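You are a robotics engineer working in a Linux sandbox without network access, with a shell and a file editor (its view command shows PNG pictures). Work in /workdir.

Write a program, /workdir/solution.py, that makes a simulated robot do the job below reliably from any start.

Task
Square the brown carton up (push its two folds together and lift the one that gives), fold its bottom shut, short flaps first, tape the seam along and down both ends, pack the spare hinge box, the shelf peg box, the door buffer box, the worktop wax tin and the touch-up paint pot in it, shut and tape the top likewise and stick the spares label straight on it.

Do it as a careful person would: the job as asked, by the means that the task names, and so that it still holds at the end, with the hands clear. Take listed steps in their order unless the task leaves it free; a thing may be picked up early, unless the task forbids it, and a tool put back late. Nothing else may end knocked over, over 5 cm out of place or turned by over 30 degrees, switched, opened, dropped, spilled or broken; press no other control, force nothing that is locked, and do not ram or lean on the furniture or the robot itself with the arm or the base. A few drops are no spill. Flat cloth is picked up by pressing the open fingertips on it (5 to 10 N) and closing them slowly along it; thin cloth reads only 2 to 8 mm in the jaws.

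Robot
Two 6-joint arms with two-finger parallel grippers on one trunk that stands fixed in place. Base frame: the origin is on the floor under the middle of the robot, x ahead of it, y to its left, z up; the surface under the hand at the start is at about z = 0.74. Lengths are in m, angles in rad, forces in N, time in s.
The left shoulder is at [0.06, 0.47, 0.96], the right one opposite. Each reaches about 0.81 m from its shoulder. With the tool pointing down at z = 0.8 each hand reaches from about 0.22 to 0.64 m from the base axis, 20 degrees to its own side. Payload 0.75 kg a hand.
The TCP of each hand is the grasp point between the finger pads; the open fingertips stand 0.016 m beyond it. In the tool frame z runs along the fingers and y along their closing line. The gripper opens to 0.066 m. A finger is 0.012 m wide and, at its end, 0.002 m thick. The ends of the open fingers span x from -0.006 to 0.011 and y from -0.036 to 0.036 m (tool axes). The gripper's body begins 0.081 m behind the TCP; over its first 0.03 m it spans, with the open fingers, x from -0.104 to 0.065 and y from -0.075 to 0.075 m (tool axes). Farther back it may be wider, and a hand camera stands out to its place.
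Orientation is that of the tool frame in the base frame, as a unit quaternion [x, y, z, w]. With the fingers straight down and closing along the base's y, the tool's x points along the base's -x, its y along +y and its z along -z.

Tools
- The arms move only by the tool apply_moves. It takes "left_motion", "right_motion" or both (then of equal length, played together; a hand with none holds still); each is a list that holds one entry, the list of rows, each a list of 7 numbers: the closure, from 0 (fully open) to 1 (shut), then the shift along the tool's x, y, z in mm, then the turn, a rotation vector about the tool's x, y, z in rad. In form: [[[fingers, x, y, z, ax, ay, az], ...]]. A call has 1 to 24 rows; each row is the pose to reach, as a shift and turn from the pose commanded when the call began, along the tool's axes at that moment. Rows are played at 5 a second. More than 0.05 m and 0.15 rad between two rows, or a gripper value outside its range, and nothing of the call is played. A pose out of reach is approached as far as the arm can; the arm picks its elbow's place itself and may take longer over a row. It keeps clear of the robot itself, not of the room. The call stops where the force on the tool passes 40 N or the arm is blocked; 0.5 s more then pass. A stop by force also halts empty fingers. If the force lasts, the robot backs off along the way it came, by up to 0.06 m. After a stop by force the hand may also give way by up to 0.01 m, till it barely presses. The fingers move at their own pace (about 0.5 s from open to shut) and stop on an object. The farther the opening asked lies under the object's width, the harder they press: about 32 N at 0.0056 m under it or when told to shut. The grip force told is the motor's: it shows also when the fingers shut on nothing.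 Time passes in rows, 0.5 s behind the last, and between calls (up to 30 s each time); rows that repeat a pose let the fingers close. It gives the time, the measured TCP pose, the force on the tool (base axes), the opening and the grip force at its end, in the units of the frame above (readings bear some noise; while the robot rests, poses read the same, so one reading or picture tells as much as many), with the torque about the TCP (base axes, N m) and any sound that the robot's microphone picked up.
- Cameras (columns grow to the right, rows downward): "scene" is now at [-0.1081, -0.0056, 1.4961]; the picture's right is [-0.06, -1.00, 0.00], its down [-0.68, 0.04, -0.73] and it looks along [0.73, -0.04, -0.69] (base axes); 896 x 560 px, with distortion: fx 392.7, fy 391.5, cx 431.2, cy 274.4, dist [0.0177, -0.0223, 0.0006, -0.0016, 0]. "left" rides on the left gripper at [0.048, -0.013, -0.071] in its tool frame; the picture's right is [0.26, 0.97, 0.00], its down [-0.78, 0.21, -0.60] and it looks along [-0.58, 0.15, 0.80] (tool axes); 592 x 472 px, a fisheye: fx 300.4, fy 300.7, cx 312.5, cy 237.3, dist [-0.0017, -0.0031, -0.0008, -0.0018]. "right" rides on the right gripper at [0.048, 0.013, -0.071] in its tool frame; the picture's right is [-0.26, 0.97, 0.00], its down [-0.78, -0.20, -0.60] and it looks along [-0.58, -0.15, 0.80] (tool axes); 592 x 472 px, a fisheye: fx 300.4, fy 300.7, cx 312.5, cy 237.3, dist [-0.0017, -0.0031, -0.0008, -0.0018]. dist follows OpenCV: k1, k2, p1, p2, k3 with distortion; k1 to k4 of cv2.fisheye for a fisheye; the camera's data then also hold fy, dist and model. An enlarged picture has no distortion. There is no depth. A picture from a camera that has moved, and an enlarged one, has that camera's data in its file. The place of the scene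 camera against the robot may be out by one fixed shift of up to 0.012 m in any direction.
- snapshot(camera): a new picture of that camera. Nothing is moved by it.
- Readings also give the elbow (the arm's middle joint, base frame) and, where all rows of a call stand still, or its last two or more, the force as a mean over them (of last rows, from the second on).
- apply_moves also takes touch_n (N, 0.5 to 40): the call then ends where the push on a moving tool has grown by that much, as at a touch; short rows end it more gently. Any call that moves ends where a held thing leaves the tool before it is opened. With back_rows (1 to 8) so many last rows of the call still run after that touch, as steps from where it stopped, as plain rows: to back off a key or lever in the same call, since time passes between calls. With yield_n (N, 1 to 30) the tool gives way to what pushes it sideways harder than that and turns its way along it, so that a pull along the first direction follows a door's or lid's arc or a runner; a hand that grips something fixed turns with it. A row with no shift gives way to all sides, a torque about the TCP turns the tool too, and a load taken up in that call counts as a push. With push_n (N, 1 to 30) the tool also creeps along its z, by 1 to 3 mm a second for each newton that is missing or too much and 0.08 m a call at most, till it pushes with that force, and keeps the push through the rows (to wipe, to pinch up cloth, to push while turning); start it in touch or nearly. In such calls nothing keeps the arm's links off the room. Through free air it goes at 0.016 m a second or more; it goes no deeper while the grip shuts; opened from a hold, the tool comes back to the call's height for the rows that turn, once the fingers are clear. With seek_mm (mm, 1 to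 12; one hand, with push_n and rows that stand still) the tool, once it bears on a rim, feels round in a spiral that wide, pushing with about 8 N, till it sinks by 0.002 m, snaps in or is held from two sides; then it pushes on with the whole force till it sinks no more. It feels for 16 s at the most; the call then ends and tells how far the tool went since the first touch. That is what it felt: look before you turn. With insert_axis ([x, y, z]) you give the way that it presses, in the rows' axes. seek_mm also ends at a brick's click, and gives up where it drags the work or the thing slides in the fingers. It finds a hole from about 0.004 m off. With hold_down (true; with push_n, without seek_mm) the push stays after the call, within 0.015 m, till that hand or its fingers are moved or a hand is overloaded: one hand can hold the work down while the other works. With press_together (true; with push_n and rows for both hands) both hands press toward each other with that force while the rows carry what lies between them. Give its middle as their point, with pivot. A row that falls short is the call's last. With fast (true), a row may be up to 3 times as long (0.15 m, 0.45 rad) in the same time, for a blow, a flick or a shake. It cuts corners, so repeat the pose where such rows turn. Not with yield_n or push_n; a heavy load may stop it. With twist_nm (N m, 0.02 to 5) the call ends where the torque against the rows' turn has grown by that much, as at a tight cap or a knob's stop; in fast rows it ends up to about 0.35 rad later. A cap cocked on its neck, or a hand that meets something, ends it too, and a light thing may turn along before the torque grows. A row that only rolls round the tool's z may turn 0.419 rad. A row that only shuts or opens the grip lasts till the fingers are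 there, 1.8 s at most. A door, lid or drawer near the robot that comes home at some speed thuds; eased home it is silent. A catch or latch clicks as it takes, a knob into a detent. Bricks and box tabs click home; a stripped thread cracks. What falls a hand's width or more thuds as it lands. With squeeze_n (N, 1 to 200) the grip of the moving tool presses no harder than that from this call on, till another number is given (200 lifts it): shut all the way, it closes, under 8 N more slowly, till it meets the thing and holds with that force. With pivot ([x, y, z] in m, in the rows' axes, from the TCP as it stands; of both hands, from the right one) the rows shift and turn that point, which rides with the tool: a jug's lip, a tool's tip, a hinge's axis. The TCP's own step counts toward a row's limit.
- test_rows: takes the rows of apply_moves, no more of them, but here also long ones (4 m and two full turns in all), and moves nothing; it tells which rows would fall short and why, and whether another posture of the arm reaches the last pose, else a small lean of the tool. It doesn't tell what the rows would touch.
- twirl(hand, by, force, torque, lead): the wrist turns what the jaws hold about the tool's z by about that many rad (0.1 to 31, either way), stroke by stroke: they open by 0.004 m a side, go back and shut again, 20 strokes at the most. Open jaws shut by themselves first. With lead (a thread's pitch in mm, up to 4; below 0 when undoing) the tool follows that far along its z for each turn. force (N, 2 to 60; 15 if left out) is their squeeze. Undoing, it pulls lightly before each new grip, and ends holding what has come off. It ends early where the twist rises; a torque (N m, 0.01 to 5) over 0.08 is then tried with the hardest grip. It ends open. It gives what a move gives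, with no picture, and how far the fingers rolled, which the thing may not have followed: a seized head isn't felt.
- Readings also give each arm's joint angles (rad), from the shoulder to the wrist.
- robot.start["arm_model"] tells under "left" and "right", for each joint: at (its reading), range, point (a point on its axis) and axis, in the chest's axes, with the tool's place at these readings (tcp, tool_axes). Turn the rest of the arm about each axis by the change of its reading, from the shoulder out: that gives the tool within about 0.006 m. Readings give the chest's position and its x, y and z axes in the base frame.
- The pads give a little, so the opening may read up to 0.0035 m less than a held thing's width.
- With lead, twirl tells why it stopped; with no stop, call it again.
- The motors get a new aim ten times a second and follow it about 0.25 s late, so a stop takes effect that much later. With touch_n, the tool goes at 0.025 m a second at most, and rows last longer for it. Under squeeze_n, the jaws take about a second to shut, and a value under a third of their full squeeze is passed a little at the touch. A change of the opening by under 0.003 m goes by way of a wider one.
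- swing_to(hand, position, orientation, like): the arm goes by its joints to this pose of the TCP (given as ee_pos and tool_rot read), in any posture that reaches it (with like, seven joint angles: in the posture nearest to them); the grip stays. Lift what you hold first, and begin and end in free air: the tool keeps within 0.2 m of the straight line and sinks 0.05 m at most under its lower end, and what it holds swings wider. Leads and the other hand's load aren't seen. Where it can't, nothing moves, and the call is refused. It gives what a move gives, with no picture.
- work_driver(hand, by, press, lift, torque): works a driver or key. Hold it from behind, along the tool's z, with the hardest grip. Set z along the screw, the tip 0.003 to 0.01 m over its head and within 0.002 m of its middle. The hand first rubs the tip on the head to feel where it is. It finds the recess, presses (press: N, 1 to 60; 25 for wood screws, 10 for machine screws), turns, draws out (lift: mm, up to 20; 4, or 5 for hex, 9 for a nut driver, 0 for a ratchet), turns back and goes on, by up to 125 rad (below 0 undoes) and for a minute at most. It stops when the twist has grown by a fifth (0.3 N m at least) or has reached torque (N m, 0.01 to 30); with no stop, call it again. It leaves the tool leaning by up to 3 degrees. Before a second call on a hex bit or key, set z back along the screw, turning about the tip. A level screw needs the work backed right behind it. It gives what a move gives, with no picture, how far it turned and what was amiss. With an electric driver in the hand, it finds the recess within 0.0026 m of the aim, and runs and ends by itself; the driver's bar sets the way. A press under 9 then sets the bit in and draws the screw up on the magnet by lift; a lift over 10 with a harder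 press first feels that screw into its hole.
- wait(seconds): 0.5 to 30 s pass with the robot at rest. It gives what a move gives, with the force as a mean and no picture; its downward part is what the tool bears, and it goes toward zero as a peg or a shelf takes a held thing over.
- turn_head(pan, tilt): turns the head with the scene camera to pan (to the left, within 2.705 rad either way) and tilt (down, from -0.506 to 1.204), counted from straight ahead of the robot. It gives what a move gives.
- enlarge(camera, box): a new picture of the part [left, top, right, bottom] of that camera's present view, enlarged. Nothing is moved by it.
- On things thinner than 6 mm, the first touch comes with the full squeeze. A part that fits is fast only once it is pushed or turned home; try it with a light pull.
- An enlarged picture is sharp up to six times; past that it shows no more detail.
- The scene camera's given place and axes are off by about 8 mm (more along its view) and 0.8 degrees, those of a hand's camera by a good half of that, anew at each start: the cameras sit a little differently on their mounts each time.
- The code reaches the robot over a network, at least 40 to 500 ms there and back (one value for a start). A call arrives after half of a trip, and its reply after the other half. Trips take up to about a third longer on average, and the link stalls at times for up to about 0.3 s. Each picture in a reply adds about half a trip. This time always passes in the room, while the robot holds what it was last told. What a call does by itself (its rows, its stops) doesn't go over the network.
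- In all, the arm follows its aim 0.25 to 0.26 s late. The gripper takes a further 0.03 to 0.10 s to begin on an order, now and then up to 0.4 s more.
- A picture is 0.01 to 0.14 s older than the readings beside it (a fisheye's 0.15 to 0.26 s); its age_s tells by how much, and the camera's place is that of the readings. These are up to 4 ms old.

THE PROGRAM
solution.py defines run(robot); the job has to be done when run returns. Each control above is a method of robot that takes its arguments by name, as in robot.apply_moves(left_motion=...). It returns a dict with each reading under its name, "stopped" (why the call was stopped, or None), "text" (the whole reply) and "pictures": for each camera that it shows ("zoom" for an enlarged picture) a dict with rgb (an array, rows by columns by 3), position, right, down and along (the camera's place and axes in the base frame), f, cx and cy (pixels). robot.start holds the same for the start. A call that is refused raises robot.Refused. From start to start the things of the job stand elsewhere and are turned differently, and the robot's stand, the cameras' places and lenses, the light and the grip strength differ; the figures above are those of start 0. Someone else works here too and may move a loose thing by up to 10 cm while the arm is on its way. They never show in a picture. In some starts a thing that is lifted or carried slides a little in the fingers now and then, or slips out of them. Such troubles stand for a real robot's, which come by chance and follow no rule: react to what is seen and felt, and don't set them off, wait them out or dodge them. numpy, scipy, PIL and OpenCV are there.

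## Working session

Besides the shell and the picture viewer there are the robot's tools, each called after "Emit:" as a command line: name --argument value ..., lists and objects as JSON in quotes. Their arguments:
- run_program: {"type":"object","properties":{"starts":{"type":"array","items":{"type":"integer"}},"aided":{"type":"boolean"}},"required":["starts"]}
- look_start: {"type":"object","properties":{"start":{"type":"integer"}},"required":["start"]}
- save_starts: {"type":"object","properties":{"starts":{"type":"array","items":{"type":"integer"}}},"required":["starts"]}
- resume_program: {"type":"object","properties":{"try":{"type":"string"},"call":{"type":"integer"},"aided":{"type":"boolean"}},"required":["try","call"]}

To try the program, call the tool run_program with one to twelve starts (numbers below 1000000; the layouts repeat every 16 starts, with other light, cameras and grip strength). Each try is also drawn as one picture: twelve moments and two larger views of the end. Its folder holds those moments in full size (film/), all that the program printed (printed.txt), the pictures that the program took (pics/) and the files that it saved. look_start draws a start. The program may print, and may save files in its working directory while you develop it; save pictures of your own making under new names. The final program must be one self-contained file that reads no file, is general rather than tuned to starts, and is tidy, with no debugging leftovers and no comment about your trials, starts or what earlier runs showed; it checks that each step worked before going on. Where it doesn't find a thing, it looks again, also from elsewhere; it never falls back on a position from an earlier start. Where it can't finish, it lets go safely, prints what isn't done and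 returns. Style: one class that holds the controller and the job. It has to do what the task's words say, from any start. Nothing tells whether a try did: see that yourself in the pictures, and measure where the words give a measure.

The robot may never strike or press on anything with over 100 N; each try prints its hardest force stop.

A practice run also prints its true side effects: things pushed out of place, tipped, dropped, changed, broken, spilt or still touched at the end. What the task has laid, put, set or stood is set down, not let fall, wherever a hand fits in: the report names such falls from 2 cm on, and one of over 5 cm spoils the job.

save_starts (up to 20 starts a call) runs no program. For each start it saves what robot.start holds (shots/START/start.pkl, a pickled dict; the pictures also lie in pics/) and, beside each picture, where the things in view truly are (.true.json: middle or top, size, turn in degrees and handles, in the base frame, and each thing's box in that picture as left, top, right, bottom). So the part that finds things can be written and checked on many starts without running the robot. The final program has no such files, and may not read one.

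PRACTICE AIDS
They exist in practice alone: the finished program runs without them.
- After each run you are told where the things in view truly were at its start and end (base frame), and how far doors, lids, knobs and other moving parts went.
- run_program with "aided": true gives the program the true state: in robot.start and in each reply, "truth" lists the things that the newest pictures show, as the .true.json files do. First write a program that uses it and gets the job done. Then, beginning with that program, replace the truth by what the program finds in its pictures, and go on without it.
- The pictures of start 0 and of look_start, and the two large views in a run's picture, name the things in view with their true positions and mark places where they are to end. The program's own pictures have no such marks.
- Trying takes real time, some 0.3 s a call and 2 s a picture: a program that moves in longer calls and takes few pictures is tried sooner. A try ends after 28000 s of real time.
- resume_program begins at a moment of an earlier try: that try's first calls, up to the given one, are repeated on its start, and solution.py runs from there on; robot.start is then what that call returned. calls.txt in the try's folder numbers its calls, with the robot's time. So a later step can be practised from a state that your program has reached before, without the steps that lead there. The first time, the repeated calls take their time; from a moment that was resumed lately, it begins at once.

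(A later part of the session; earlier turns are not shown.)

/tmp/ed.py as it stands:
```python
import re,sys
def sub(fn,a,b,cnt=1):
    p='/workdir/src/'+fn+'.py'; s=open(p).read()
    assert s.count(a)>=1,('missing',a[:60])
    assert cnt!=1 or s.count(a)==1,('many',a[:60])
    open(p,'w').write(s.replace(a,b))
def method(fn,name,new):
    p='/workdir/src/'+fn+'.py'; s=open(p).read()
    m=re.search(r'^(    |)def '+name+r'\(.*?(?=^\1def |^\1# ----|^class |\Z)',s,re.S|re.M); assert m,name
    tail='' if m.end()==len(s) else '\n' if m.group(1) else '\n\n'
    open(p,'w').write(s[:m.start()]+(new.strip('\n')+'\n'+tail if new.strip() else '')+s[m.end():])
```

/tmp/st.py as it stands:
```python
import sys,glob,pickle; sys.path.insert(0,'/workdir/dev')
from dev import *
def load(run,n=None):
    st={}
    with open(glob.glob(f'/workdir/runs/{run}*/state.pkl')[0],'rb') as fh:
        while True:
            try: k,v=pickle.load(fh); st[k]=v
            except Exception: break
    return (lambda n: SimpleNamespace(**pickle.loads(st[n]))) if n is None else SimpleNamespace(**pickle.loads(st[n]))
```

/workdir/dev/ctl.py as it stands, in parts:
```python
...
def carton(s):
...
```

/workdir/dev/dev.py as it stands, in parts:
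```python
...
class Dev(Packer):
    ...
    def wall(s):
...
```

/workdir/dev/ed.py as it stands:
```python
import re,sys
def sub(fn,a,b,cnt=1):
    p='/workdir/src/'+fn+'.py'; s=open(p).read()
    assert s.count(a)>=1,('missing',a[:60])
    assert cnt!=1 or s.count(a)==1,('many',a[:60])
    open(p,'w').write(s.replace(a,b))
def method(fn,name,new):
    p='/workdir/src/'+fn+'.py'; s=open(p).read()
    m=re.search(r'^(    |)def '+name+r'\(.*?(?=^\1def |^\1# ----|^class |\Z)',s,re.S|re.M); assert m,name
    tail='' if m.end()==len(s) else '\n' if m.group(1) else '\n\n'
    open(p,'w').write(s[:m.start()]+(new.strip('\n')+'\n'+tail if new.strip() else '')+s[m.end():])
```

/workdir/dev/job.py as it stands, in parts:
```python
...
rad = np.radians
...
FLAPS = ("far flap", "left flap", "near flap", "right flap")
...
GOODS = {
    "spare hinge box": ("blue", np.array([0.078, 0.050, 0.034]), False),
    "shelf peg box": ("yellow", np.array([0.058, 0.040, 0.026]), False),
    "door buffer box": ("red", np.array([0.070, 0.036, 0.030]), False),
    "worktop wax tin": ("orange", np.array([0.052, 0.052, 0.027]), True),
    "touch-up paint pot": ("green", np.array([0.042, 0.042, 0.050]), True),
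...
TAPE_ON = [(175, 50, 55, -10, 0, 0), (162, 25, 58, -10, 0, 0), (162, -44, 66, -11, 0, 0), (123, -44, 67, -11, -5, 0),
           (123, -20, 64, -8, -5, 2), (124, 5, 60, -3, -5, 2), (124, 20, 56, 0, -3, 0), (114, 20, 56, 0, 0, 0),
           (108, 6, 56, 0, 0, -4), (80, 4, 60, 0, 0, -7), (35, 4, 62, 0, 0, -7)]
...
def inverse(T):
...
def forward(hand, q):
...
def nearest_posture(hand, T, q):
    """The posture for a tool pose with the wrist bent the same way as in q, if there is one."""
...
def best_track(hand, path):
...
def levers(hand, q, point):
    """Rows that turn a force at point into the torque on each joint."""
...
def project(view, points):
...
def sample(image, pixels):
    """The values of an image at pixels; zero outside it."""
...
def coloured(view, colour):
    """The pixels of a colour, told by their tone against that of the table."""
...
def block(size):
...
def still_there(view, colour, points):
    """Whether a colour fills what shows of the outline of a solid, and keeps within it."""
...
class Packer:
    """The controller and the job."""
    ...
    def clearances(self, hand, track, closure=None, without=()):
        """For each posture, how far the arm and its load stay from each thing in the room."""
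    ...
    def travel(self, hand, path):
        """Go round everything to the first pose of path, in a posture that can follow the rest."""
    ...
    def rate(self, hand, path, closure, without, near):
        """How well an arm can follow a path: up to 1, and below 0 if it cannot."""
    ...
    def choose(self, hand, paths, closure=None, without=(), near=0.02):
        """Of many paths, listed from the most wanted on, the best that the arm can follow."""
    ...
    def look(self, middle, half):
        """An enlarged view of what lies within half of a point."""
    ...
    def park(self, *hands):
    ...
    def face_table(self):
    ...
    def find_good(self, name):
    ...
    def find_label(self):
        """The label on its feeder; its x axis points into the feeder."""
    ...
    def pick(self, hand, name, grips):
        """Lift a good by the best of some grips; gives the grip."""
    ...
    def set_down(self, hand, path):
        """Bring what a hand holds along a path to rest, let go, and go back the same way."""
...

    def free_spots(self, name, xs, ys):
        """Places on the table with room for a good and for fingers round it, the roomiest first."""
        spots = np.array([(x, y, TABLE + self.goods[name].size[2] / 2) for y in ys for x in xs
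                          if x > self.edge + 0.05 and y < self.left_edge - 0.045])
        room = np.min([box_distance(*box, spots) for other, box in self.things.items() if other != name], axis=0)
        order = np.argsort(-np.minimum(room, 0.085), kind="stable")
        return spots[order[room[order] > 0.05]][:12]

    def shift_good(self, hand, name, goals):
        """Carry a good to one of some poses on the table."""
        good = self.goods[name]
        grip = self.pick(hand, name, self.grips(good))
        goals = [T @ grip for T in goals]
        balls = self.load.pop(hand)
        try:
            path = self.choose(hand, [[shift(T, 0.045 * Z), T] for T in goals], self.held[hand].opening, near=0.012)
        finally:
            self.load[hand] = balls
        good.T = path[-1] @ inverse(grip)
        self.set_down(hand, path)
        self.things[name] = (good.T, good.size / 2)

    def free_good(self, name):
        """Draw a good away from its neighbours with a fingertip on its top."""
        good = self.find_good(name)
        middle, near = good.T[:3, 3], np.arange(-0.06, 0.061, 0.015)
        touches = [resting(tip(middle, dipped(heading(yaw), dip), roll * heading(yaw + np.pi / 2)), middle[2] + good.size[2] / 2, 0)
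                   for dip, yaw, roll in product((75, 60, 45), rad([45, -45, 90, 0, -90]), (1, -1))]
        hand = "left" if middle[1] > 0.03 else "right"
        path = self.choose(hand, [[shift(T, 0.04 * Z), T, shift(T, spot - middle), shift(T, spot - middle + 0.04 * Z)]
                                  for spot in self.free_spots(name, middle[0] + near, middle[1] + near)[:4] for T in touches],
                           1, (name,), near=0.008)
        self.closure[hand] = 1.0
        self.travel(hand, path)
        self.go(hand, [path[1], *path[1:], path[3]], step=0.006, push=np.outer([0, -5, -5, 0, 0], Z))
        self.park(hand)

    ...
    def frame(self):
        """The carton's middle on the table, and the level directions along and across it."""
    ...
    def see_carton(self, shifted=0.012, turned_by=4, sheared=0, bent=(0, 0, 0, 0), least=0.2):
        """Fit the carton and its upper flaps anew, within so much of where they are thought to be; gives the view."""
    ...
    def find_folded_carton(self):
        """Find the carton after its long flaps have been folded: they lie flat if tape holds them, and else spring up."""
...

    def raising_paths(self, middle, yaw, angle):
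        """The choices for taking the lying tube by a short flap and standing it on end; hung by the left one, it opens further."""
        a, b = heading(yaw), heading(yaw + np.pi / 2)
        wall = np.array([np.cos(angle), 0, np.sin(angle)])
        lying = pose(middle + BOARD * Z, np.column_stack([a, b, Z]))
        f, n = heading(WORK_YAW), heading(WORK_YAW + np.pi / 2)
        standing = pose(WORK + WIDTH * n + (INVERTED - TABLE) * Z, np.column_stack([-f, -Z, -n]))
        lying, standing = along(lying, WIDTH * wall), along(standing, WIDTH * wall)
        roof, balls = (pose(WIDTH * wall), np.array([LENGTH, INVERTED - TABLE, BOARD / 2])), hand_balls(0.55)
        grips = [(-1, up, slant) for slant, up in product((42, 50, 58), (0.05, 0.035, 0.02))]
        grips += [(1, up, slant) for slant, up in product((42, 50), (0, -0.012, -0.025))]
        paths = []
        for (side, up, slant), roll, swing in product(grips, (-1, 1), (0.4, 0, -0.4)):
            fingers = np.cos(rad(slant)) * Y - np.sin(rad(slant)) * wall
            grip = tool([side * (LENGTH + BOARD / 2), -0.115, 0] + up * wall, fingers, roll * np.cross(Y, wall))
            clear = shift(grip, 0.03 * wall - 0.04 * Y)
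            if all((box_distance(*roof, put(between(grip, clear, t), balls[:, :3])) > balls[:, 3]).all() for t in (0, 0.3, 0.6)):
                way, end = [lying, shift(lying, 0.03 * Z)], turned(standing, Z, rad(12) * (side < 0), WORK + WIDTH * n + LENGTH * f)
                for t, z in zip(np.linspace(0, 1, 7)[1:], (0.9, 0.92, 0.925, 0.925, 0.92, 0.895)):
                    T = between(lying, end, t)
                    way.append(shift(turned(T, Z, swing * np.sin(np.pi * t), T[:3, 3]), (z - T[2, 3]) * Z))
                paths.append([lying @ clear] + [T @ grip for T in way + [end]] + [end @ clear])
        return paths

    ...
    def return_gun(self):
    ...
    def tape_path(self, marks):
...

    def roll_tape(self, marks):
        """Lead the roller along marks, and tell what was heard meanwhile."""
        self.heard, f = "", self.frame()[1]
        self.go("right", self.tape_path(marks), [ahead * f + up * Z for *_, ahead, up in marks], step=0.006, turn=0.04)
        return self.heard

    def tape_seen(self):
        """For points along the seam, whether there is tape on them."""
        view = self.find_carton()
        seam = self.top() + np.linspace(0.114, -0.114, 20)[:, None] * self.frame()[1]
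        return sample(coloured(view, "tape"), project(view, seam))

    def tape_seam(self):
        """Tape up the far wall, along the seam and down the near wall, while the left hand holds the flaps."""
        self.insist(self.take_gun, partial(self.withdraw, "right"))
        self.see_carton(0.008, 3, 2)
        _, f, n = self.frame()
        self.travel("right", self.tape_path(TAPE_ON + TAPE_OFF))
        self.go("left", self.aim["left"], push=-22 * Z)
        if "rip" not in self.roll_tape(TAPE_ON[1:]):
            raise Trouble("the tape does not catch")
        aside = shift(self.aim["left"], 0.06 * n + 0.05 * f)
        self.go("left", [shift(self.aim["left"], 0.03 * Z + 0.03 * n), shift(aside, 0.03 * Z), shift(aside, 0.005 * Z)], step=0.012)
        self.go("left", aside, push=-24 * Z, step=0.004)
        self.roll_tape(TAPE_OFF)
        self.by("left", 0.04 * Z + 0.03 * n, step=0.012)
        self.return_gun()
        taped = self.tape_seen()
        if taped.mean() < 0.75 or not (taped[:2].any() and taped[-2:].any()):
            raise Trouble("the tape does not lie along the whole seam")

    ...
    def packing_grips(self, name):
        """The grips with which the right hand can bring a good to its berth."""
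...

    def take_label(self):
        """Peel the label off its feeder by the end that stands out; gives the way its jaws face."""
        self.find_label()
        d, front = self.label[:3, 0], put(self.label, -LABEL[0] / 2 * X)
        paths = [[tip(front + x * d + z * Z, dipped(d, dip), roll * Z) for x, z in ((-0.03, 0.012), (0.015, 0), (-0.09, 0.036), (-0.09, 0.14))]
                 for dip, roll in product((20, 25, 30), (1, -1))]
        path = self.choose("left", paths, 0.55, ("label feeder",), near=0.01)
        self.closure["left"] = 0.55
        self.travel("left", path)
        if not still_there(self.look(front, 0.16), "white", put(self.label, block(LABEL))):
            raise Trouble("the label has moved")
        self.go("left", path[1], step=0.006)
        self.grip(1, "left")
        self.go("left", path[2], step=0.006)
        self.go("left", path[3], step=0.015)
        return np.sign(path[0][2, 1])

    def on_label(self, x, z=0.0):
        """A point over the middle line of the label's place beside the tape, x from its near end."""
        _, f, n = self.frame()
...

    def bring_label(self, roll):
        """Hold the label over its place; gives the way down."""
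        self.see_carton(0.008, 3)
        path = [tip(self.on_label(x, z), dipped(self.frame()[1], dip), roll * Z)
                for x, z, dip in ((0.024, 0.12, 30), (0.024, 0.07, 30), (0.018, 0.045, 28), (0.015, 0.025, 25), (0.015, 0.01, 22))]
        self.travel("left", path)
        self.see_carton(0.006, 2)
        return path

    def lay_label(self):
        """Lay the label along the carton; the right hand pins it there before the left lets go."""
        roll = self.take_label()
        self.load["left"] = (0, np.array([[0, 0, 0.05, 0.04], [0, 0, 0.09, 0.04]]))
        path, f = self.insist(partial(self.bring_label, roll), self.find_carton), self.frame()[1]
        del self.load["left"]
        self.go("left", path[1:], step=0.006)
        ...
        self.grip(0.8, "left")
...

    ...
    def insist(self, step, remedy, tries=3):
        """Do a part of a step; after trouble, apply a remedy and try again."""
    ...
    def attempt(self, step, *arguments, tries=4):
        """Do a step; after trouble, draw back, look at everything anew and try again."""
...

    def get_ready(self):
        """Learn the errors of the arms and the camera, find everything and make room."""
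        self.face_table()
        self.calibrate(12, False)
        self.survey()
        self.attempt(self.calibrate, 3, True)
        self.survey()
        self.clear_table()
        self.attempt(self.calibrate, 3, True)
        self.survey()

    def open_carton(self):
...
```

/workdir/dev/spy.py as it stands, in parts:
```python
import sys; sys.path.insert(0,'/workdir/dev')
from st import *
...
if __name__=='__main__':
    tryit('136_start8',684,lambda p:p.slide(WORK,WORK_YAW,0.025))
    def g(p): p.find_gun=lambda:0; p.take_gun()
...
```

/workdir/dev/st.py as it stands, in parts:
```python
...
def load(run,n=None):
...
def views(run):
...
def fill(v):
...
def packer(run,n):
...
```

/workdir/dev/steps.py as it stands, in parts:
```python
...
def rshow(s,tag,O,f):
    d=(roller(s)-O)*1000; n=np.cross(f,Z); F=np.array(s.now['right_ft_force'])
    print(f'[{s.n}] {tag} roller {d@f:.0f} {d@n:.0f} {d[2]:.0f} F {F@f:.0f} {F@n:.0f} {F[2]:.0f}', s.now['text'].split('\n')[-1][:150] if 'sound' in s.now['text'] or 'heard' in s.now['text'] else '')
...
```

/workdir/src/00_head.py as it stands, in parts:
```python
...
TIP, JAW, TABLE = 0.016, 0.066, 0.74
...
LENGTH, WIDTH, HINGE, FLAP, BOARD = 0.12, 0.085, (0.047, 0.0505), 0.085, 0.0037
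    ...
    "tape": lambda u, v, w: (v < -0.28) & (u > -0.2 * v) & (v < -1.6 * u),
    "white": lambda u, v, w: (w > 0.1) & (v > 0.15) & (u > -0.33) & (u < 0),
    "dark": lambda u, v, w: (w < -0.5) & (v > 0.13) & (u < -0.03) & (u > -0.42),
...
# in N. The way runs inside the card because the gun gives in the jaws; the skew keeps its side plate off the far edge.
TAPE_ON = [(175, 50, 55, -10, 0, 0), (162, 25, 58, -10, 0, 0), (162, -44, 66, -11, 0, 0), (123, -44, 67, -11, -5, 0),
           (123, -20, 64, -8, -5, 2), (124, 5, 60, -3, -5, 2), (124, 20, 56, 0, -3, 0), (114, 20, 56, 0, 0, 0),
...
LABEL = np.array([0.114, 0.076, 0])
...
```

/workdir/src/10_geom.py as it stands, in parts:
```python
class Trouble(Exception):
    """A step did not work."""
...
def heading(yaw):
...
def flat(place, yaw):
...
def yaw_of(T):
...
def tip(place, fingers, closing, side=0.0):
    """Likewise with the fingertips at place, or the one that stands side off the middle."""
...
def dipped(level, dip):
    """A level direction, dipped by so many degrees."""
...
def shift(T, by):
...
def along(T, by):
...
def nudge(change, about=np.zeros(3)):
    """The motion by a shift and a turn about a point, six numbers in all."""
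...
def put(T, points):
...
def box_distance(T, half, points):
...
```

View /workdir/tmp/m.png

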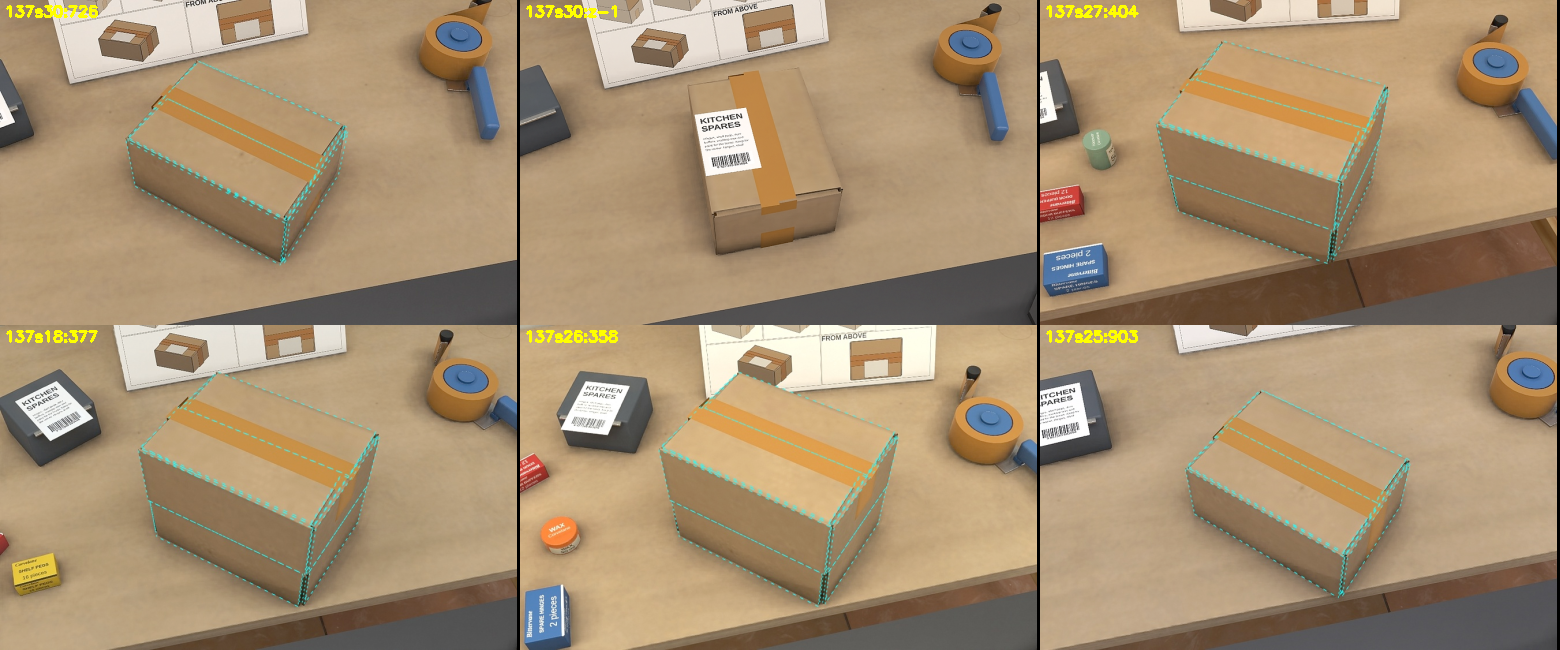

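```bash
cd /workdir; export OMP_NUM_THREADS=1; cat > /tmp/leg.py <<'E'
import sys; sys.path.insert(0,'/workdir/dev')
from spy import *
import st as S
out=[]
for d in sorted(glob.glob(f'/workdir/runs/{sys.argv[1]}_start*')):
    run=os.path.basename(d); log=open(d+'/log.txt').read()
    g=glob.glob; S.glob.glob=lambda p,_g=g: [d] if p.rstrip('*').endswith(run) else _g(p)
    ns=[int(x) for x in re.findall(r'== tape_seam  \[(\d+)\]',log)]
    if not ns: S.glob.glob=g; continue
    V=views(run); pics=sorted(glob.glob(d+'/pics/*'))
    for n in ns:
        p=packer(run,n); v=fill(V[max(k for k in V if k<=n)]); _,f,nn=p.frame()
        w=p.top()-(LENGTH+BOARD)*f-np.arange(-0.0,0.1,0.0005)[:,None,None]*Z-np.arange(-0.04,0.04,0.0005)[None,:,None]*nn
        im=sample(v.rgb,project(v,w)).copy(); cv2.putText(im,f"{run.split('start')[1]}{'I' if p.carton.height>0.85 else 'U'}",(2,195),0,0.6,(0,255,255),2)
        for k in (1,2,3,4,5): im[20*k,:8]=255
        out.append(im)
    S.glob.glob=g
out+=[0*out[0]]*(-len(out)%10)
cv2.imwrite('/workdir/tmp/m.png',np.vstack([np.hstack(out[i:i+10]) for i in range(0,len(out),10)])[...,::-1])
E
python3 /tmp/leg.py '13[67]'
```

```text
(no output)
```

View /workdir/tmp/m.png

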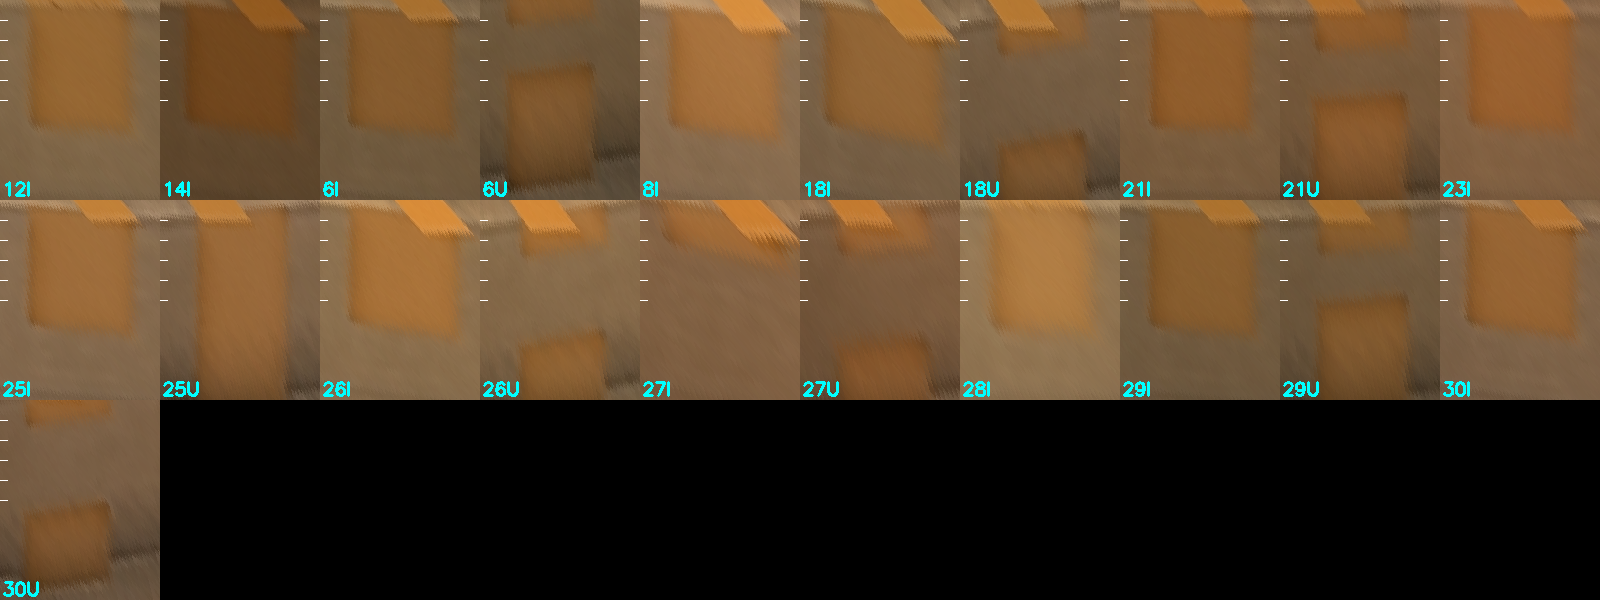

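```bash
cd /workdir; export OMP_NUM_THREADS=1; cat > /tmp/tq.py <<'E'
import sys; sys.path.insert(0,'/workdir/dev')
from st import *
import glob
for d in sorted(glob.glob('/workdir/runs/137_start*')):
    run=d.split('/')[-1]; log=open(d+'/log.txt').read()
    ns=[int(x) for x in re.findall(r'== take_gun  \[(\d+)\]',log)]
    if not ns or run[-2:] in('23','31','28'): continue
    L=load(run)
    def P(n):
        p=Dev.__new__(Dev); p.__dict__.update(vars(L(n))); p.now=p._now; return p
    for n in ns:
        o=f"{run[9:]}{'I' if P(n).carton.height>0.85 else 'U'} "
        for k in range(n+1,n+16):
            q=P(k)
            if 'right' not in q.held: break
            if q.push['left'][2]<-23 and q.push['right'][2]==0:
                _,f,nn=q.frame(); G=q.at('right')@inverse(q.held['right'].grip); R=put(G,ROLLER)-q.top(); F=np.array(q.now['right_ft_force'])
                h=' '.join(re.findall(r'heard: (.*)',q.now['text'])).replace('rip','r').replace(', ','').replace('snap','S')
                o+=f"({R@f*1000:.0f},{R[2]*1000:.0f})p{np.degrees(np.arctan2(-G[2,0],G[:3,0]@f)):.0f} F({F@f:.0f},{F[2]:.0f})g{q.gap('right')*1000:.1f} {h} | "
        print(o)
p=packer('137_start30',699); 
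for hgt in (UPRIGHT,INVERTED):
    p.carton.height=hgt; path=p.tape_path(TAPE_ON+TAPE_OFF); room,tr=best_track('right',path); print(room); 
    for m,T in zip(TAPE_ON+TAPE_OFF,path):
        q=min(tr,key=lambda q:np.linalg.norm(forward('right',q)-T)); q=nearest_posture('right',T,q); f=p.frame()[1]; J=levers('right',q,put(T,p.nose['right']))
        if m[0]<-100 or m[1]==-44: print(m,q.round(2),'soft f %.1f z %.1f mm/N; friction f %.1f z %.1f mm'%(GIVE@(J@f)**2*1000,GIVE@(J@Z)**2*1000,FRICTION@np.abs(J@f)*1000,FRICTION@np.abs(J@Z)*1000))
E
python3 /tmp/tq.py
```

```text
18I (-62,8)p50 F(3,5)g22.0 rrr | (-139,0)p32 F(1,-3)g21.7 r | (-127,-44)p42 F(-1,-6)g23.8 r | (-184,64)p54 F(0,-6)g23.8 S | 
18U (-64,7)p50 F(2,4)g21.6 rr | (-141,-1)p32 F(0,-4)g21.8 rr | (-129,-41)p42 F(-0,-4)g21.9 r | (-187,65)p54 F(-1,-7)g21.9 S | 
21I (-62,7)p50 F(2,6)g22.0 rrr | (-143,-4)p33 F(0,-3)g21.5 r | (-130,-47)p43 F(-0,-5)g22.9 r | (-186,63)p54 F(-0,-5)g22.9 S | 
21U (-61,6)p50 F(2,5)g22.0 rrr | (-140,-5)p33 F(1,-4)g21.6 rr | (-122,-36)p41 F(-4,-8)g21.5 r | (-186,63)p54 F(1,-5)g21.6 S | 
25I (-64,5)p51 F(3,3)g22.4 rrr | (-140,-0)p32 F(0,-4)g21.9 rr | (-129,-43)p42 F(-2,-4)g23.6 r | (-186,64)p54 F(0,-6)g23.5 S | 
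25U (-64,4)p50 F(2,3)g22.0 rrr | (-139,-0)p32 F(1,-3)g22.0 rr | (-128,-42)p42 F(-1,-5)g23.7 rSr | (-186,64)p54 F(-0,-6)g23.7 S | 
26I (-63,5)p50 F(2,3)g21.9 rrr | (-139,-0)p32 F(1,-2)g21.6 r | (-127,-43)p43 F(-1,-5)g24.2 r | (-183,65)p54 F(-1,-5)g23.8 S | 
26U (-68,2)p51 F(1,2)g22.0 rrr | (-143,-2)p33 F(1,-4)g21.9 rr | (-132,-41)p43 F(-1,-5)g22.0 r | (-189,63)p55 F(-1,-6)g21.9 S | 
27I (-61,7)p50 F(2,4)g21.7 rr | (-139,-1)p32 F(1,-3)g21.8 rr | (-114,-25)p39 F(-1,4)g22.5 r | (-185,63)p54 F(-1,-6)g21.7 S | 
27U (-62,6)p50 F(3,5)g21.6 rrr | (-138,-2)p33 F(1,-2)g21.6 rr | (-114,-26)p40 F(-1,4)g22.6 r | (-186,65)p54 F(0,-7)g21.7 S | 
29I (-61,9)p50 F(2,4)g22.0 rr | (-140,-0)p33 F(1,-3)g21.8 rr | (-127,-45)p43 F(-1,-6)g23.3 r | (-185,63)p54 F(0,-5)g23.4 S | 
29U (-61,8)p50 F(2,4)g22.0 rrrr | (-139,-1)p32 F(1,-4)g21.4 rr | (-127,-41)p42 F(-0,-6)g21.4 r | (-185,66)p54 F(-0,-6)g21.4 S | 
30I (-62,6)p50 F(2,4)g21.8 rrr | (-140,-1)p32 F(1,-4)g21.6 r | (-128,-44)p43 F(-1,-5)g23.2 r | (-184,63)p54 F(-1,-6)g23.2 S | 
30U (-63,4)p50 F(2,3)g21.5 rrr | (-139,-1)p32 F(1,-2)g21.5 r | (-127,-42)p42 F(-1,-6)g21.5 r | (-185,65)p54 F(0,-6)g21.5 S | 
0.1727370805856263
(162, -44, 66, -11, 0, 0) [0.63 0.49 1.13 0.54 1.16 1.35] soft f 3.0 z 2.7 mm/N; friction f 6.9 z 10.8 mm
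(123, -44, 67, -11, -5, 0) [0.61 0.37 1.31 0.55 1.12 1.31] soft f 3.1 z 2.5 mm/N; friction f 7.2 z 10.3 mm
(-110, 3, 45, 0, 0, -7) [ 0.   -0.7   2.51  0.92  1.32  0.33] soft f 1.8 z 2.2 mm/N; friction f 5.1 z 7.6 mm
(-128, 4, 35, 0, 0, -6) [-0.45 -0.8   2.72  0.98  1.6  -0.11] soft f 1.2 z 2.1 mm/N; friction f 3.1 z 5.8 mm
(-141, 2, 30, 0, 0, 0) [-0.77 -0.77  2.82  0.9   1.78 -0.43] soft f 0.9 z 1.9 mm/N; friction f 1.5 z 4.0 mm
(-141, -12, 29, 0, 0, 0) [-0.81 -0.7   2.86  0.87  1.74 -0.55] soft f 0.9 z 1.9 mm/N; friction f 1.5 z 3.6 mm
(-116, -12, 29, 0, 5, 0) [-0.57 -0.68  2.86  1.02  1.57 -0.44] soft f 0.9 z 2.0 mm/N; friction f 2.4 z 5.1 mm
(-116, -48, 29, 0, 5, 0) [-0.57 -0.5   2.93  1.03  1.44 -0.66] soft f 0.8 z 1.8 mm/N; friction f 2.7 z 4.6 mm
(-135, -46, 45, 0, 2, 0) [-0.13 -0.7   2.68  0.93  1.32  0.11] soft f 1.7 z 1.9 mm/N; friction f 5.1 z 6.7 mm
(-165, -30, 52, 0, 0, 0) [-0.08 -0.74  2.54  0.81  1.43  0.36] soft f 2.1 z 1.7 mm/N; friction f 5.4 z 6.5 mm
(-185, 65, 54, 0, 0, 0) [-0.12 -0.78  2.21  0.78  1.73  0.6 ] soft f 2.1 z 1.6 mm/N; friction f 4.3 z 6.3 mm
0.20254862582834088
(162, -44, 66, -11, 0, 0) [0.63 0.53 0.79 0.49 1.42 1.51] soft f 2.6 z 2.7 mm/N; friction f 5.3 z 10.8 mm
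(123, -44, 67, -11, -5, 0) [0.61 0.38 1.03 0.51 1.36 1.46] soft f 2.8 z 2.5 mm/N; friction f 5.6 z 10.3 mm
(-110, 3, 45, 0, 0, -7) [ 0.   -0.73  2.25  0.89  1.5   0.56] soft f 1.7 z 2.4 mm/N; friction f 4.1 z 7.9 mm
(-128, 4, 35, 0, 0, -6) [-0.45 -0.88  2.47  1.02  1.77  0.16] soft f 1.2 z 2.2 mm/N; friction f 2.7 z 5.7 mm
(-141, 2, 30, 0, 0, 0) [-0.77 -0.9   2.58  1.    2.   -0.11] soft f 0.9 z 2.0 mm/N; friction f 1.6 z 4.1 mm
(-141, -12, 29, 0, 0, 0) [-0.81 -0.88  2.64  0.97  1.99 -0.21] soft f 0.9 z 2.0 mm/N; friction f 1.5 z 3.9 mm
(-116, -12, 29, 0, 5, 0) [-0.57 -0.87  2.63  1.05  1.78 -0.08] soft f 0.9 z 2.3 mm/N; friction f 2.2 z 5.4 mm
(-116, -48, 29, 0, 5, 0) [-0.57 -0.82  2.74  1.03  1.7  -0.22] soft f 0.9 z 2.2 mm/N; friction f 2.3 z 5.3 mm
(-135, -46, 45, 0, 2, 0) [-0.13 -0.79  2.44  0.89  1.53  0.37] soft f 1.7 z 2.1 mm/N; friction f 4.3 z 7.0 mm
(-165, -30, 52, 0, 0, 0) [-0.08 -0.77  2.28  0.8   1.63  0.57] soft f 2.0 z 1.8 mm/N; friction f 4.5 z 6.7 mm
(-185, 65, 54, 0, 0, 0) [-0.12 -0.71  1.9   0.83  1.9   0.78] soft f 2.0 z 1.6 mm/N; friction f 3.8 z 6.2 mm
```

```bash
cd /workdir; export OMP_NUM_THREADS=1; python3 dev/rd.py 137s30 362 366; python3 dev/rd.py 137s30 708 713; python3 dev/rd.py 137s27 390 391; python3 - <<'E'
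import sys; sys.path.insert(0,'/workdir/dev')
from st import *
for run,ns in (('137_start30',(363,364,710,711,712)),('137_start27',(389,390,391))):
    L=load(run)
    for n in ns: print(n,round(L(n)._now['clock'],1),[l for l in L(n)._now['text'].split('\n') if not l.startswith(('clock','left','right_','chest','head','right joints'))])
E
grep -h "^\[\(354\|378\|700\|726\)\] C" runs/137_start30/log.txt;  grep -h "^\[\(380\|404\|745\|771\)\] C" runs/137_start27/log.txt
```

```text
362 l[375,-107,935]e[-1,5,-1]F[0,-2,26]P[0,0,-24] r[196,-354,1068]e[-14,-14,-117]F[1,0,-4]P[0,0,0] heard: rip
363 l[375,-107,936]e[-1,5,-1]F[1,0,26]P[0,0,-24] r[225,-328,1050]e[15,13,-133]F[-1,0,-5]P[0,0,0] heard: rip
364 l[375,-106,935]e[-1,6,-2]F[-1,-1,26]P[0,0,-24] r[211,-344,1180]e[3,-1,-1]F[-1,0,-6]P[0,0,0] heard: snap
365 l[354,-91,973]e[0,1,-4]F[1,-4,-1]P[0,0,0] r[211,-344,1180]e[3,-1,-1]F[0,1,-6]P[0,0,0]
366 l[354,-90,972]e[0,2,-4]F[1,-2,-1]P[0,0,0] r[528,-523,1100]e[2,-1,2]F[0,0,-4]P[0,0,0]
708 l[367,-109,852]e[-1,6,-3]F[0,-2,24]P[0,0,-24] r[271,-257,1035]e[77,78,-68]F[2,1,3]P[0,0,0] heard: rip, rip, rip
709 l[366,-109,852]e[-1,6,-3]F[0,-2,25]P[0,0,-24] r[181,-347,987]e[-15,-14,-119]F[0,1,-2]P[0,0,0] heard: rip
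710 l[368,-108,851]e[0,7,-4]F[1,0,25]P[0,0,-24] r[210,-321,971]e[15,13,-133]F[1,-2,-6]P[0,0,0] heard: rip
711 l[368,-107,850]e[0,8,-5]F[1,-2,24]P[0,0,-24] r[194,-336,1101]e[1,0,0]F[0,1,-6]P[0,0,0] heard: snap
712 l[347,-93,892]e[1,0,-3]F[2,-3,-1]P[0,0,0] r[194,-336,1102]e[1,-1,0]F[-1,1,-6]P[0,0,0]
713 l[347,-93,892]e[0,1,-3]F[0,-2,-1]P[0,0,0] r[456,-489,931]e[2,0,1]F[0,0,-2]P[0,0,0]
390 l[380,-106,935]e[3,7,-2]F[0,-2,26]P[0,0,-24] r[213,-351,1182]e[2,-1,-1]F[0,0,-6]P[0,0,0] heard: snap
391 l[354,-94,972]e[0,0,-4]F[1,-3,-1]P[0,0,0] r[213,-351,1182]e[2,-1,-1]F[0,0,-6]P[0,0,0]
363 905.6 ['heard: rip']
364 911.4 ['heard: snap']
710 1817.0 ['heard: rip']
711 1822.8 ['heard: snap']
712 1825.3 []
389 850.7 ['heard: rip']
390 856.2 ['heard: snap']
391 858.6 []
[354] C 0.406 -0.146 47 88 f0.29 e-3,-2,0 w88.2 t90 |90/92 90/88 90/95 90/90
[378] C 0.408 -0.146 47 88 f0.33 e-0,-2,-0 wNone t90 |90/- 90/- 90/- 90/-
[700] C 0.404 -0.148 45 92 f0.30 e-6,-2,1 w88.2 t90 |90/- 90/90 90/92 90/90
[726] C 0.419 -0.122 47 92 f0.29 e-7,-2,1 wNone t90 |90/- 90/- 90/- 90/-
[380] C 0.410 -0.149 48 88 f0.30 e5,-1,1 w88.2 t90 |90/93 90/88 90/98 90/90
[404] C 0.437 -0.123 55 88 f0.33 e7,-1,1 wNone t90 |90/- 90/- 90/- 90/-
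[745] C 0.410 -0.149 47 91 f0.33 e3,0,0 w88.6 t90 |90/90 90/88 90/91 90/90
[771] C 0.432 -0.123 51 91 f0.32 e3,-0,1 wNone t90 |90/- 90/- 90/- 90/-
```

```bash
cd /workdir; for d in runs/13[67]_start*; do grep -v "trim\|touch" $d/log.txt | awk -v r=$(basename $d | cut -c10-) '/== take_gun/{g=1;next} /^\[.*\] C /{if(g==1){x=$3;y=$4;w=$5;g=2} else if(g==2){printf "%s: %d mm %d deg; ",r,(($3-x)*0.68+($4-y)*0.73)*1000,$5-w; g=0}}'; done; echo; grep -n "friction\|slide" /workdir/dev/*.md 2>/dev/null | head; ls /workdir /workdir/dev
```

```text
10: 0 mm 0 deg; 12: 0 mm 0 deg; 14: 0 mm 0 deg; 6: 1 mm 0 deg; 6: 28 mm 2 deg; 8: 0 mm -1 deg; 18: 0 mm 0 deg; 18: 34 mm 2 deg; 21: 0 mm 0 deg; 21: 36 mm 2 deg; 23: 0 mm 0 deg; 23: 12 mm 1 deg; 23: 0 mm 0 deg; 25: 0 mm 0 deg; 25: 0 mm -1 deg; 26: 0 mm -1 deg; 26: 32 mm 1 deg; 27: 37 mm 7 deg; 27: 33 mm 4 deg; 28: 0 mm 0 deg; 29: 1 mm 0 deg; 29: 36 mm 3 deg; 30: 1 mm 0 deg; 30: 29 mm 2 deg; 31: 0 mm 0 deg; 
/workdir:
dev
pics
runs
shots
solution.py
src
start0
tmp

/workdir/dev:
__pycache__
base.py
box.py
build.py
cal0.py
col.py
ctl.py
dev.py
dry.py
ed.py
gun.py
job.py
kin.py
lag.py
lag2.py
layouts.py
lint.py
mg.py
mo.py
mock.py
mont.py
ov.py
p
rd.py
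rect.py
rep.py
scan1.py
scan2.py
scan3.py
scan4.py
spy.py
st.py
steps.py
tips.py
tips2.py
vis.py
why.py
```

```bash
cd /workdir; export OMP_NUM_THREADS=1; cat > /tmp/a.py <<'E'
import sys; sys.path.insert(0,'/workdir/dev')
from spy import *
for run,n in (('137_start30',353),('137_start30',699),('137_start23',475),('137_start23',931),('137_start31',414),('137_start18',355),('137_start26',332)):
    p=packer(run,n); names=['table']+[k for k in p.things if k not in ('carton',*FLAPS)]+['other']; o=''
    for more in (0,5,10):
        marks=[(x,z,pitch+more*(z<10 and x>120),*r) for x,z,pitch,*r in TAPE_ON]
        room,tr=best_track('right',p.tape_path(marks))
        if tr is None: o+=' | none'; continue
        c=p.clearances('right',tr,1,('carton',*FLAPS)).min(axis=0)
        o+=f" | room {room:.2f} elbow {tr[:,2].min():.2f} "+str({k[:4]:round(float(v)*1000) for k,v in zip(names,c) if v<0.04 and k not in GOODS})
    print(run[9:],n,o)
# stand-up end turn
import job,inspect
src=inspect.getsource(Packer.raising_paths)
import textwrap
for run in ('137_start30','137_start23','137_start24','137_start31','137_start18','137_start26','137_start28','136_start6','136_start8'):
    log=open(f'/workdir/runs/{run}/log.txt').read(); n=int(re.findall(r'== push_folds  \[(\d+)\]',log)[0]); p=packer(run,n); o=[]
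    for a in (12,18,22):
        ns={}; exec(textwrap.dedent(src.replace('rad(12)',f'rad({a})')),vars(job),ns)
        P=ns['raising_paths'](p,p.frame()[0],*p.carton.row[2:]); s=[p.rate('right',x,0.55,('carton',),0.012) for x in P]; o.append((round(max(s),2),int(np.argmax(s)),len(s)))
    print(run,o)
E
python3 /tmp/a.py
```

```text
30 353  | room 0.30 elbow 0.70 {'othe': -1} | room -9.00 elbow 0.56 {} | room -9.00 elbow 0.51 {}
30 699  | room 0.71 elbow 1.13 {'othe': 6} | room 0.43 elbow 0.83 {'othe': 6} | room -9.00 elbow 0.80 {}
23 475  | room 0.24 elbow 0.64 {'othe': 5} | room -9.00 elbow 0.50 {} | room -9.00 elbow 0.43 {}
23 931  | room 0.66 elbow 1.07 {'leaf': 31, 'othe': 6} | room 0.37 elbow 0.77 {'leaf': 30, 'othe': 6} | room -9.00 elbow 0.74 {}
31 414  | room 0.34 elbow 0.74 {'othe': 0} | room -9.00 elbow 0.62 {} | room -9.00 elbow 0.57 {}
18 355  | room 0.30 elbow 0.70 {'othe': 0} | room -9.00 elbow 0.57 {} | room -9.00 elbow 0.51 {}
26 332  | room 0.31 elbow 0.71 {'othe': 0} | room -9.00 elbow 0.58 {} | room -9.00 elbow 0.52 {}
137_start30 [(1.0, 33, 39), (1.0, 33, 39), (1.0, 33, 39)]
137_start23 [(1.0, 36, 42), (1.0, 36, 42), (1.0, 36, 42)]
137_start24 [(np.float64(0.94), 36, 42), (np.float64(0.94), 36, 42), (np.float64(0.94), 36, 42)]
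137_start31 [(1.0, 33, 39), (1.0, 33, 39), (1.0, 33, 39)]
137_start18 [(np.float64(1.0), 36, 39), (np.float64(1.0), 36, 39), (np.float64(1.0), 36, 39)]
137_start26 [(1.0, 33, 39), (1.0, 33, 39), (1.0, 33, 39)]
137_start28 [(1.0, 36, 42), (1.0, 36, 42), (1.0, 36, 42)]
136_start6 [(np.float64(0.98), 36, 39), (np.float64(0.98), 36, 39), (np.float64(0.98), 36, 39)]
136_start8 [(np.float64(0.95), 33, 39), (np.float64(0.95), 33, 39), (np.float64(0.95), 33, 39)]
```

```bash
cd /workdir; export OMP_NUM_THREADS=1; cat > /tmp/e2.py <<'E'
import sys; sys.path.insert(0,'/workdir/dev')
from ed import *
s=open('/workdir/src/00_head.py').read(); a=s.index('TAPE_ON ='); b=s.index('LABEL =')
s=s[:a]+'''TAPE_OVER = [(175, 50, 55, -10, 0, 0), (162, 25, 58, -10, 0, 0)]
TAPE_IN = [(162, -44, 66, -11, 0, 0), (123, -44, 67, -11, -6, 0), (123, -31, 65.5, -9.5, -6, 2)]
TAPE_UP = [(123, -20, 64, -8, -6, 2), (124, 5, 60, -3, -6, 2), (124, 20, 56, 0, -3, 0), (114, 20, 56, 0, 0, 0),
           (108, 6, 56, 0, 0, -4), (80, 4, 60, 0, 0, -8), (35, 4, 62, 0, 0, -8)]
TAPE_OFF = [(-40, 3, 54, 0, 0, -8), (-110, 3, 45, 0, 0, -7), (-128, 4, 35, 0, 0, -6), (-141, 2, 30, 0, 0, 0),
            (-141, -12, 29, 0, 0, 0), (-116, -12, 29, 0, 5, 0), (-116, -48, 29, 0, 5, 0), (-135, -46, 45, 0, 2, 0),
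            (-165, -30, 52, 0, 0, 0), (-185, 65, 54, 0, 0, 0)]
'''+s[b:]
s=s.replace('''    "white": lambda''','''    "shaded tape": lambda u, v, w: (u > 0.08) & (v < -0.15),
    "white": lambda''')
open('/workdir/src/00_head.py','w').write(s)
method('75_tape','roll_tape','''
    def roll_tape(self, marks, effort=1.0):
        """Lead the roller along marks, and tell what was heard meanwhile."""
        self.heard, f = "", self.frame()[1]
        self.go("right", self.tape_path(marks), [effort * (ahead * f + up * Z) for *_, ahead, up in marks], step=0.006, turn=0.04)
        return self.heard

    def start_tape(self):
        """Press the roller on the far wall till the roll is heard to give, and go up over the edge; tells if the tape held."""
        self.roll_tape(TAPE_OVER[1:])
        for effort in (1, 1.3, 1.6):
            if "rip" in self.roll_tape(TAPE_IN, effort):
                break
        else:
            self.roll_tape(TAPE_IN[:1] + TAPE_OVER[::-1])
            raise Trouble("the tape does not catch")
        heard = self.roll_tape(TAPE_UP, effort)
        return "rip" in heard and "snap" not in heard

    def hold_aside(self):
        """The left hand leaves the seam, and holds the carton beside it."""
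        (_, f, n), T = self.frame(), self.aim["left"]
        aside = shift(T, 0.06 * n + 0.05 * f)
        self.go("left", [shift(T, 0.03 * Z + 0.03 * n), shift(aside, 0.03 * Z), shift(aside, 0.005 * Z)], step=0.012)
        self.go("left", aside, push=-24 * Z, step=0.004)
''')
method('75_tape','tape_seen','''
    def is_taped(self):
        """Whether tape shows all along the seam and down the near wall."""
        view, f = self.find_folded_carton(), self.frame()[1]
        seam = sample(coloured(view, "tape"), project(view, self.top() + np.linspace(0.114, -0.114, 20)[:, None] * f))
        leg = self.top() - (LENGTH + BOARD) * f - np.linspace(0.02, 0.038, 7)[:, None] * Z
        return seam.mean() > 0.75 and seam[:2].any() and sample(coloured(view, "shaded tape"), project(view, leg)).mean() > 0.8
''')
method('75_tape','tape_seam','''
    def tape_seam(self):
        """Tape up the far wall, along the seam and down the near wall, while the left hand holds the flaps."""
        self.insist(self.take_gun, partial(self.withdraw, "right"))
        self.see_carton(0.008, 3, 2)
        self.travel("right", self.tape_path(TAPE_OVER + TAPE_IN + TAPE_UP + TAPE_OFF))
        self.go("left", self.aim["left"], push=-22 * Z)
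        held = self.start_tape()
        self.hold_aside()
        self.roll_tape(TAPE_OFF)
        self.by("left", 0.04 * Z + 0.03 * self.frame()[2], step=0.012)
        self.return_gun()
        if not (self.is_taped() and held):
            raise Trouble("the tape does not run along the seam and down both ends")
''')
# label: slanted grips
method('80_pack','take_label','''
    def take_label(self):
        """Peel the label off its feeder by the end that stands out; gives the way its jaws face and their slant to it."""
        self.find_label()
        d, front = self.label[:3, 0], put(self.label, -LABEL[0] / 2 * X)
        paths = [[tip(front + x * d + z * Z, dipped(heading(yaw_of(self.label) + rad(slant)), dip), roll * Z)
                  for x, z in ((-0.03, 0.012), (0.015, 0), (-0.09, 0.036), (-0.09, 0.14))]
                 for slant, dip, roll in product((0, -12, -24, -36), (20, 25, 30), (1, -1))]
        path = self.choose("left", paths, 0.55, ("label feeder",), near=0.01)
        self.closure["left"] = 0.55
        self.travel("left", path)
        if not still_there(self.look(front, 0.16), "white", put(self.label, block(LABEL))):
            raise Trouble("the label has moved")
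        self.go("left", path[1], step=0.006)
        self.grip(1, "left")
        self.go("left", path[2], step=0.006)
        self.go("left", path[3], step=0.015)
        return np.sign(path[0][2, 1]), np.arctan2(path[0][1, 2], path[0][0, 2]) - yaw_of(self.label)
''')
sub('80_pack','def bring_label(self, roll):','def bring_label(self, roll, slant):')
sub('80_pack','dipped(self.frame()[1], dip), roll * Z)','dipped(heading(self.carton.row[2] + slant), dip), roll * Z)')
sub('80_pack','roll = self.take_label()','hold = self.take_label()')
sub('80_pack','partial(self.bring_label, roll)','partial(self.bring_label, *hold)')
# goods
method('50_goods','free_spots','''
    def free_spots(self, name, xs, ys):
        """Places on the table with room for a good and for fingers round it, the roomiest first."""
        spots = np.array([(x, y, TABLE + self.goods[name].size[2] / 2) for y in ys for x in xs if x > self.edge + 0.05])
        room = np.min([box_distance(*box, spots) for other, box in self.things.items() if other != name], axis=0)
        room = np.minimum(room, (self.left_edge - spots[:, 1]) / 2 + 0.028)
        order = np.argsort(-np.minimum(room, 0.085), kind="stable")
        return spots[order[room[order] > 0.05]][:12]
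''')
method('50_goods','shift_good','''
    def shift_good(self, hand, name, goals, depth=0.022):
        """Carry a good to one of some poses on the table; from under a tilted one the fingers draw out lengthwise."""
        good = self.goods[name]
        grip = self.pick(hand, name, self.grips(good, depth))
        paths = [[shift(T @ grip, 0.045 * Z) if T[2, 2] > 0.99 else along(T @ grip, -0.05 * Z), T @ grip] for T in goals]
        balls = self.load.pop(hand)
        try:
            path = self.choose(hand, paths, self.held[hand].opening, near=0.012)
        finally:
            self.load[hand] = balls
        good.T = path[-1] @ inverse(grip)
        self.set_down(hand, path)
        self.things[name] = (good.T, good.size / 2)

    def right_good(self, name):
        """Find a good; one that has fallen on its side is first tilted till it tips on to its base."""
        for _ in range(3):
            good = self.find_good(name)
            if good.size[2] == GOODS[name][1][2]:
                return good
            lean, (x, y) = np.arctan2(*good.size[1:]) + rad(13), good.T[:2, 3]
            tilts = [nudge(np.array([0, 0, 0, side * lean, 0, 0])) for side in (1, -1)]
            rise = -put(tilts[0], good.corners)[:, 2].min() - good.size[2] / 2
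            hand, ys = ("left", np.arange(0.1, 0.47, 0.02)) if y > 0 else ("right", np.arange(-0.3, 0.06, 0.02))
            spots = self.free_spots(name, np.arange(0.3, 0.52, 0.02), sorted(ys, key=lambda other: abs(other - y)))
            self.shift_good(hand, name, [flat(spot + rise * Z, yaw) @ tilt for spot, yaw, tilt
                                         in product(spots[:5], rad(np.arange(0, 360, 30)), tilts)], 0.013)
            self.park(hand)
        raise Trouble(f"the {name} does not stay on its base")
''')
sub('50_goods','''        good = self.find_good(name)
        if good.T[1, 3] - good.size[0] / 2 > 0.1:''','''        good = self.right_good(name)
        if good.T[1, 3] - good.size[0] / 2 > 0.1:''')
sub('80_pack','''        self.find_good(name)
        grips = self.packing_grips(name)''','''        self.right_good(name)
        grips = self.packing_grips(name)''')
method('90_job','get_ready','''
    def get_ready(self):
        """Learn the errors of the arms and the camera, find everything and make room."""
        self.face_table()
        self.insist(partial(self.calibrate, 12, False), self.withdraw)
        for step in (self.clear_table, self.park):
            self.insist(self.survey, self.withdraw)
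            self.attempt(self.calibrate, 3, True)
            self.insist(self.survey, self.withdraw)
            step()
''')
E
python3 /tmp/e2.py; cat src/10_geom.py | sed -n 1,110p | grep -A6 "^def \(nudge\|resting\|tip\|turned\|along\|tool\)"
```

```text
def tool(place, fingers, closing):
    """The tool with its TCP at place, from the way the fingers point and close."""
    z = unit(fingers)
    y = unit(closing - z * (closing @ z))
    return pose(place, np.column_stack([np.cross(y, z), y, z]))


def tip(place, fingers, closing, side=0.0):
    """Likewise with the fingertips at place, or the one that stands side off the middle."""
    return along(tool(place, fingers, closing), [0, side, -TIP])


def dipped(level, dip):
    """A level direction, dipped by so many degrees."""
--
def along(T, by):
    return shift(T, T[:3, :3] @ np.asarray(by, float))


def turned(T, axis, angle, about):
    R = Rotation.from_rotvec(axis * angle).as_matrix()
    return pose(about + R @ (T[:3, 3] - about), R @ T[:3, :3])


def nudge(change, about=np.zeros(3)):
    """The motion by a shift and a turn about a point, six numbers in all."""
    R = Rotation.from_rotvec(change[3:]).as_matrix()
    return pose(about + change[:3] - R @ about, R)


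def put(T, points):
```

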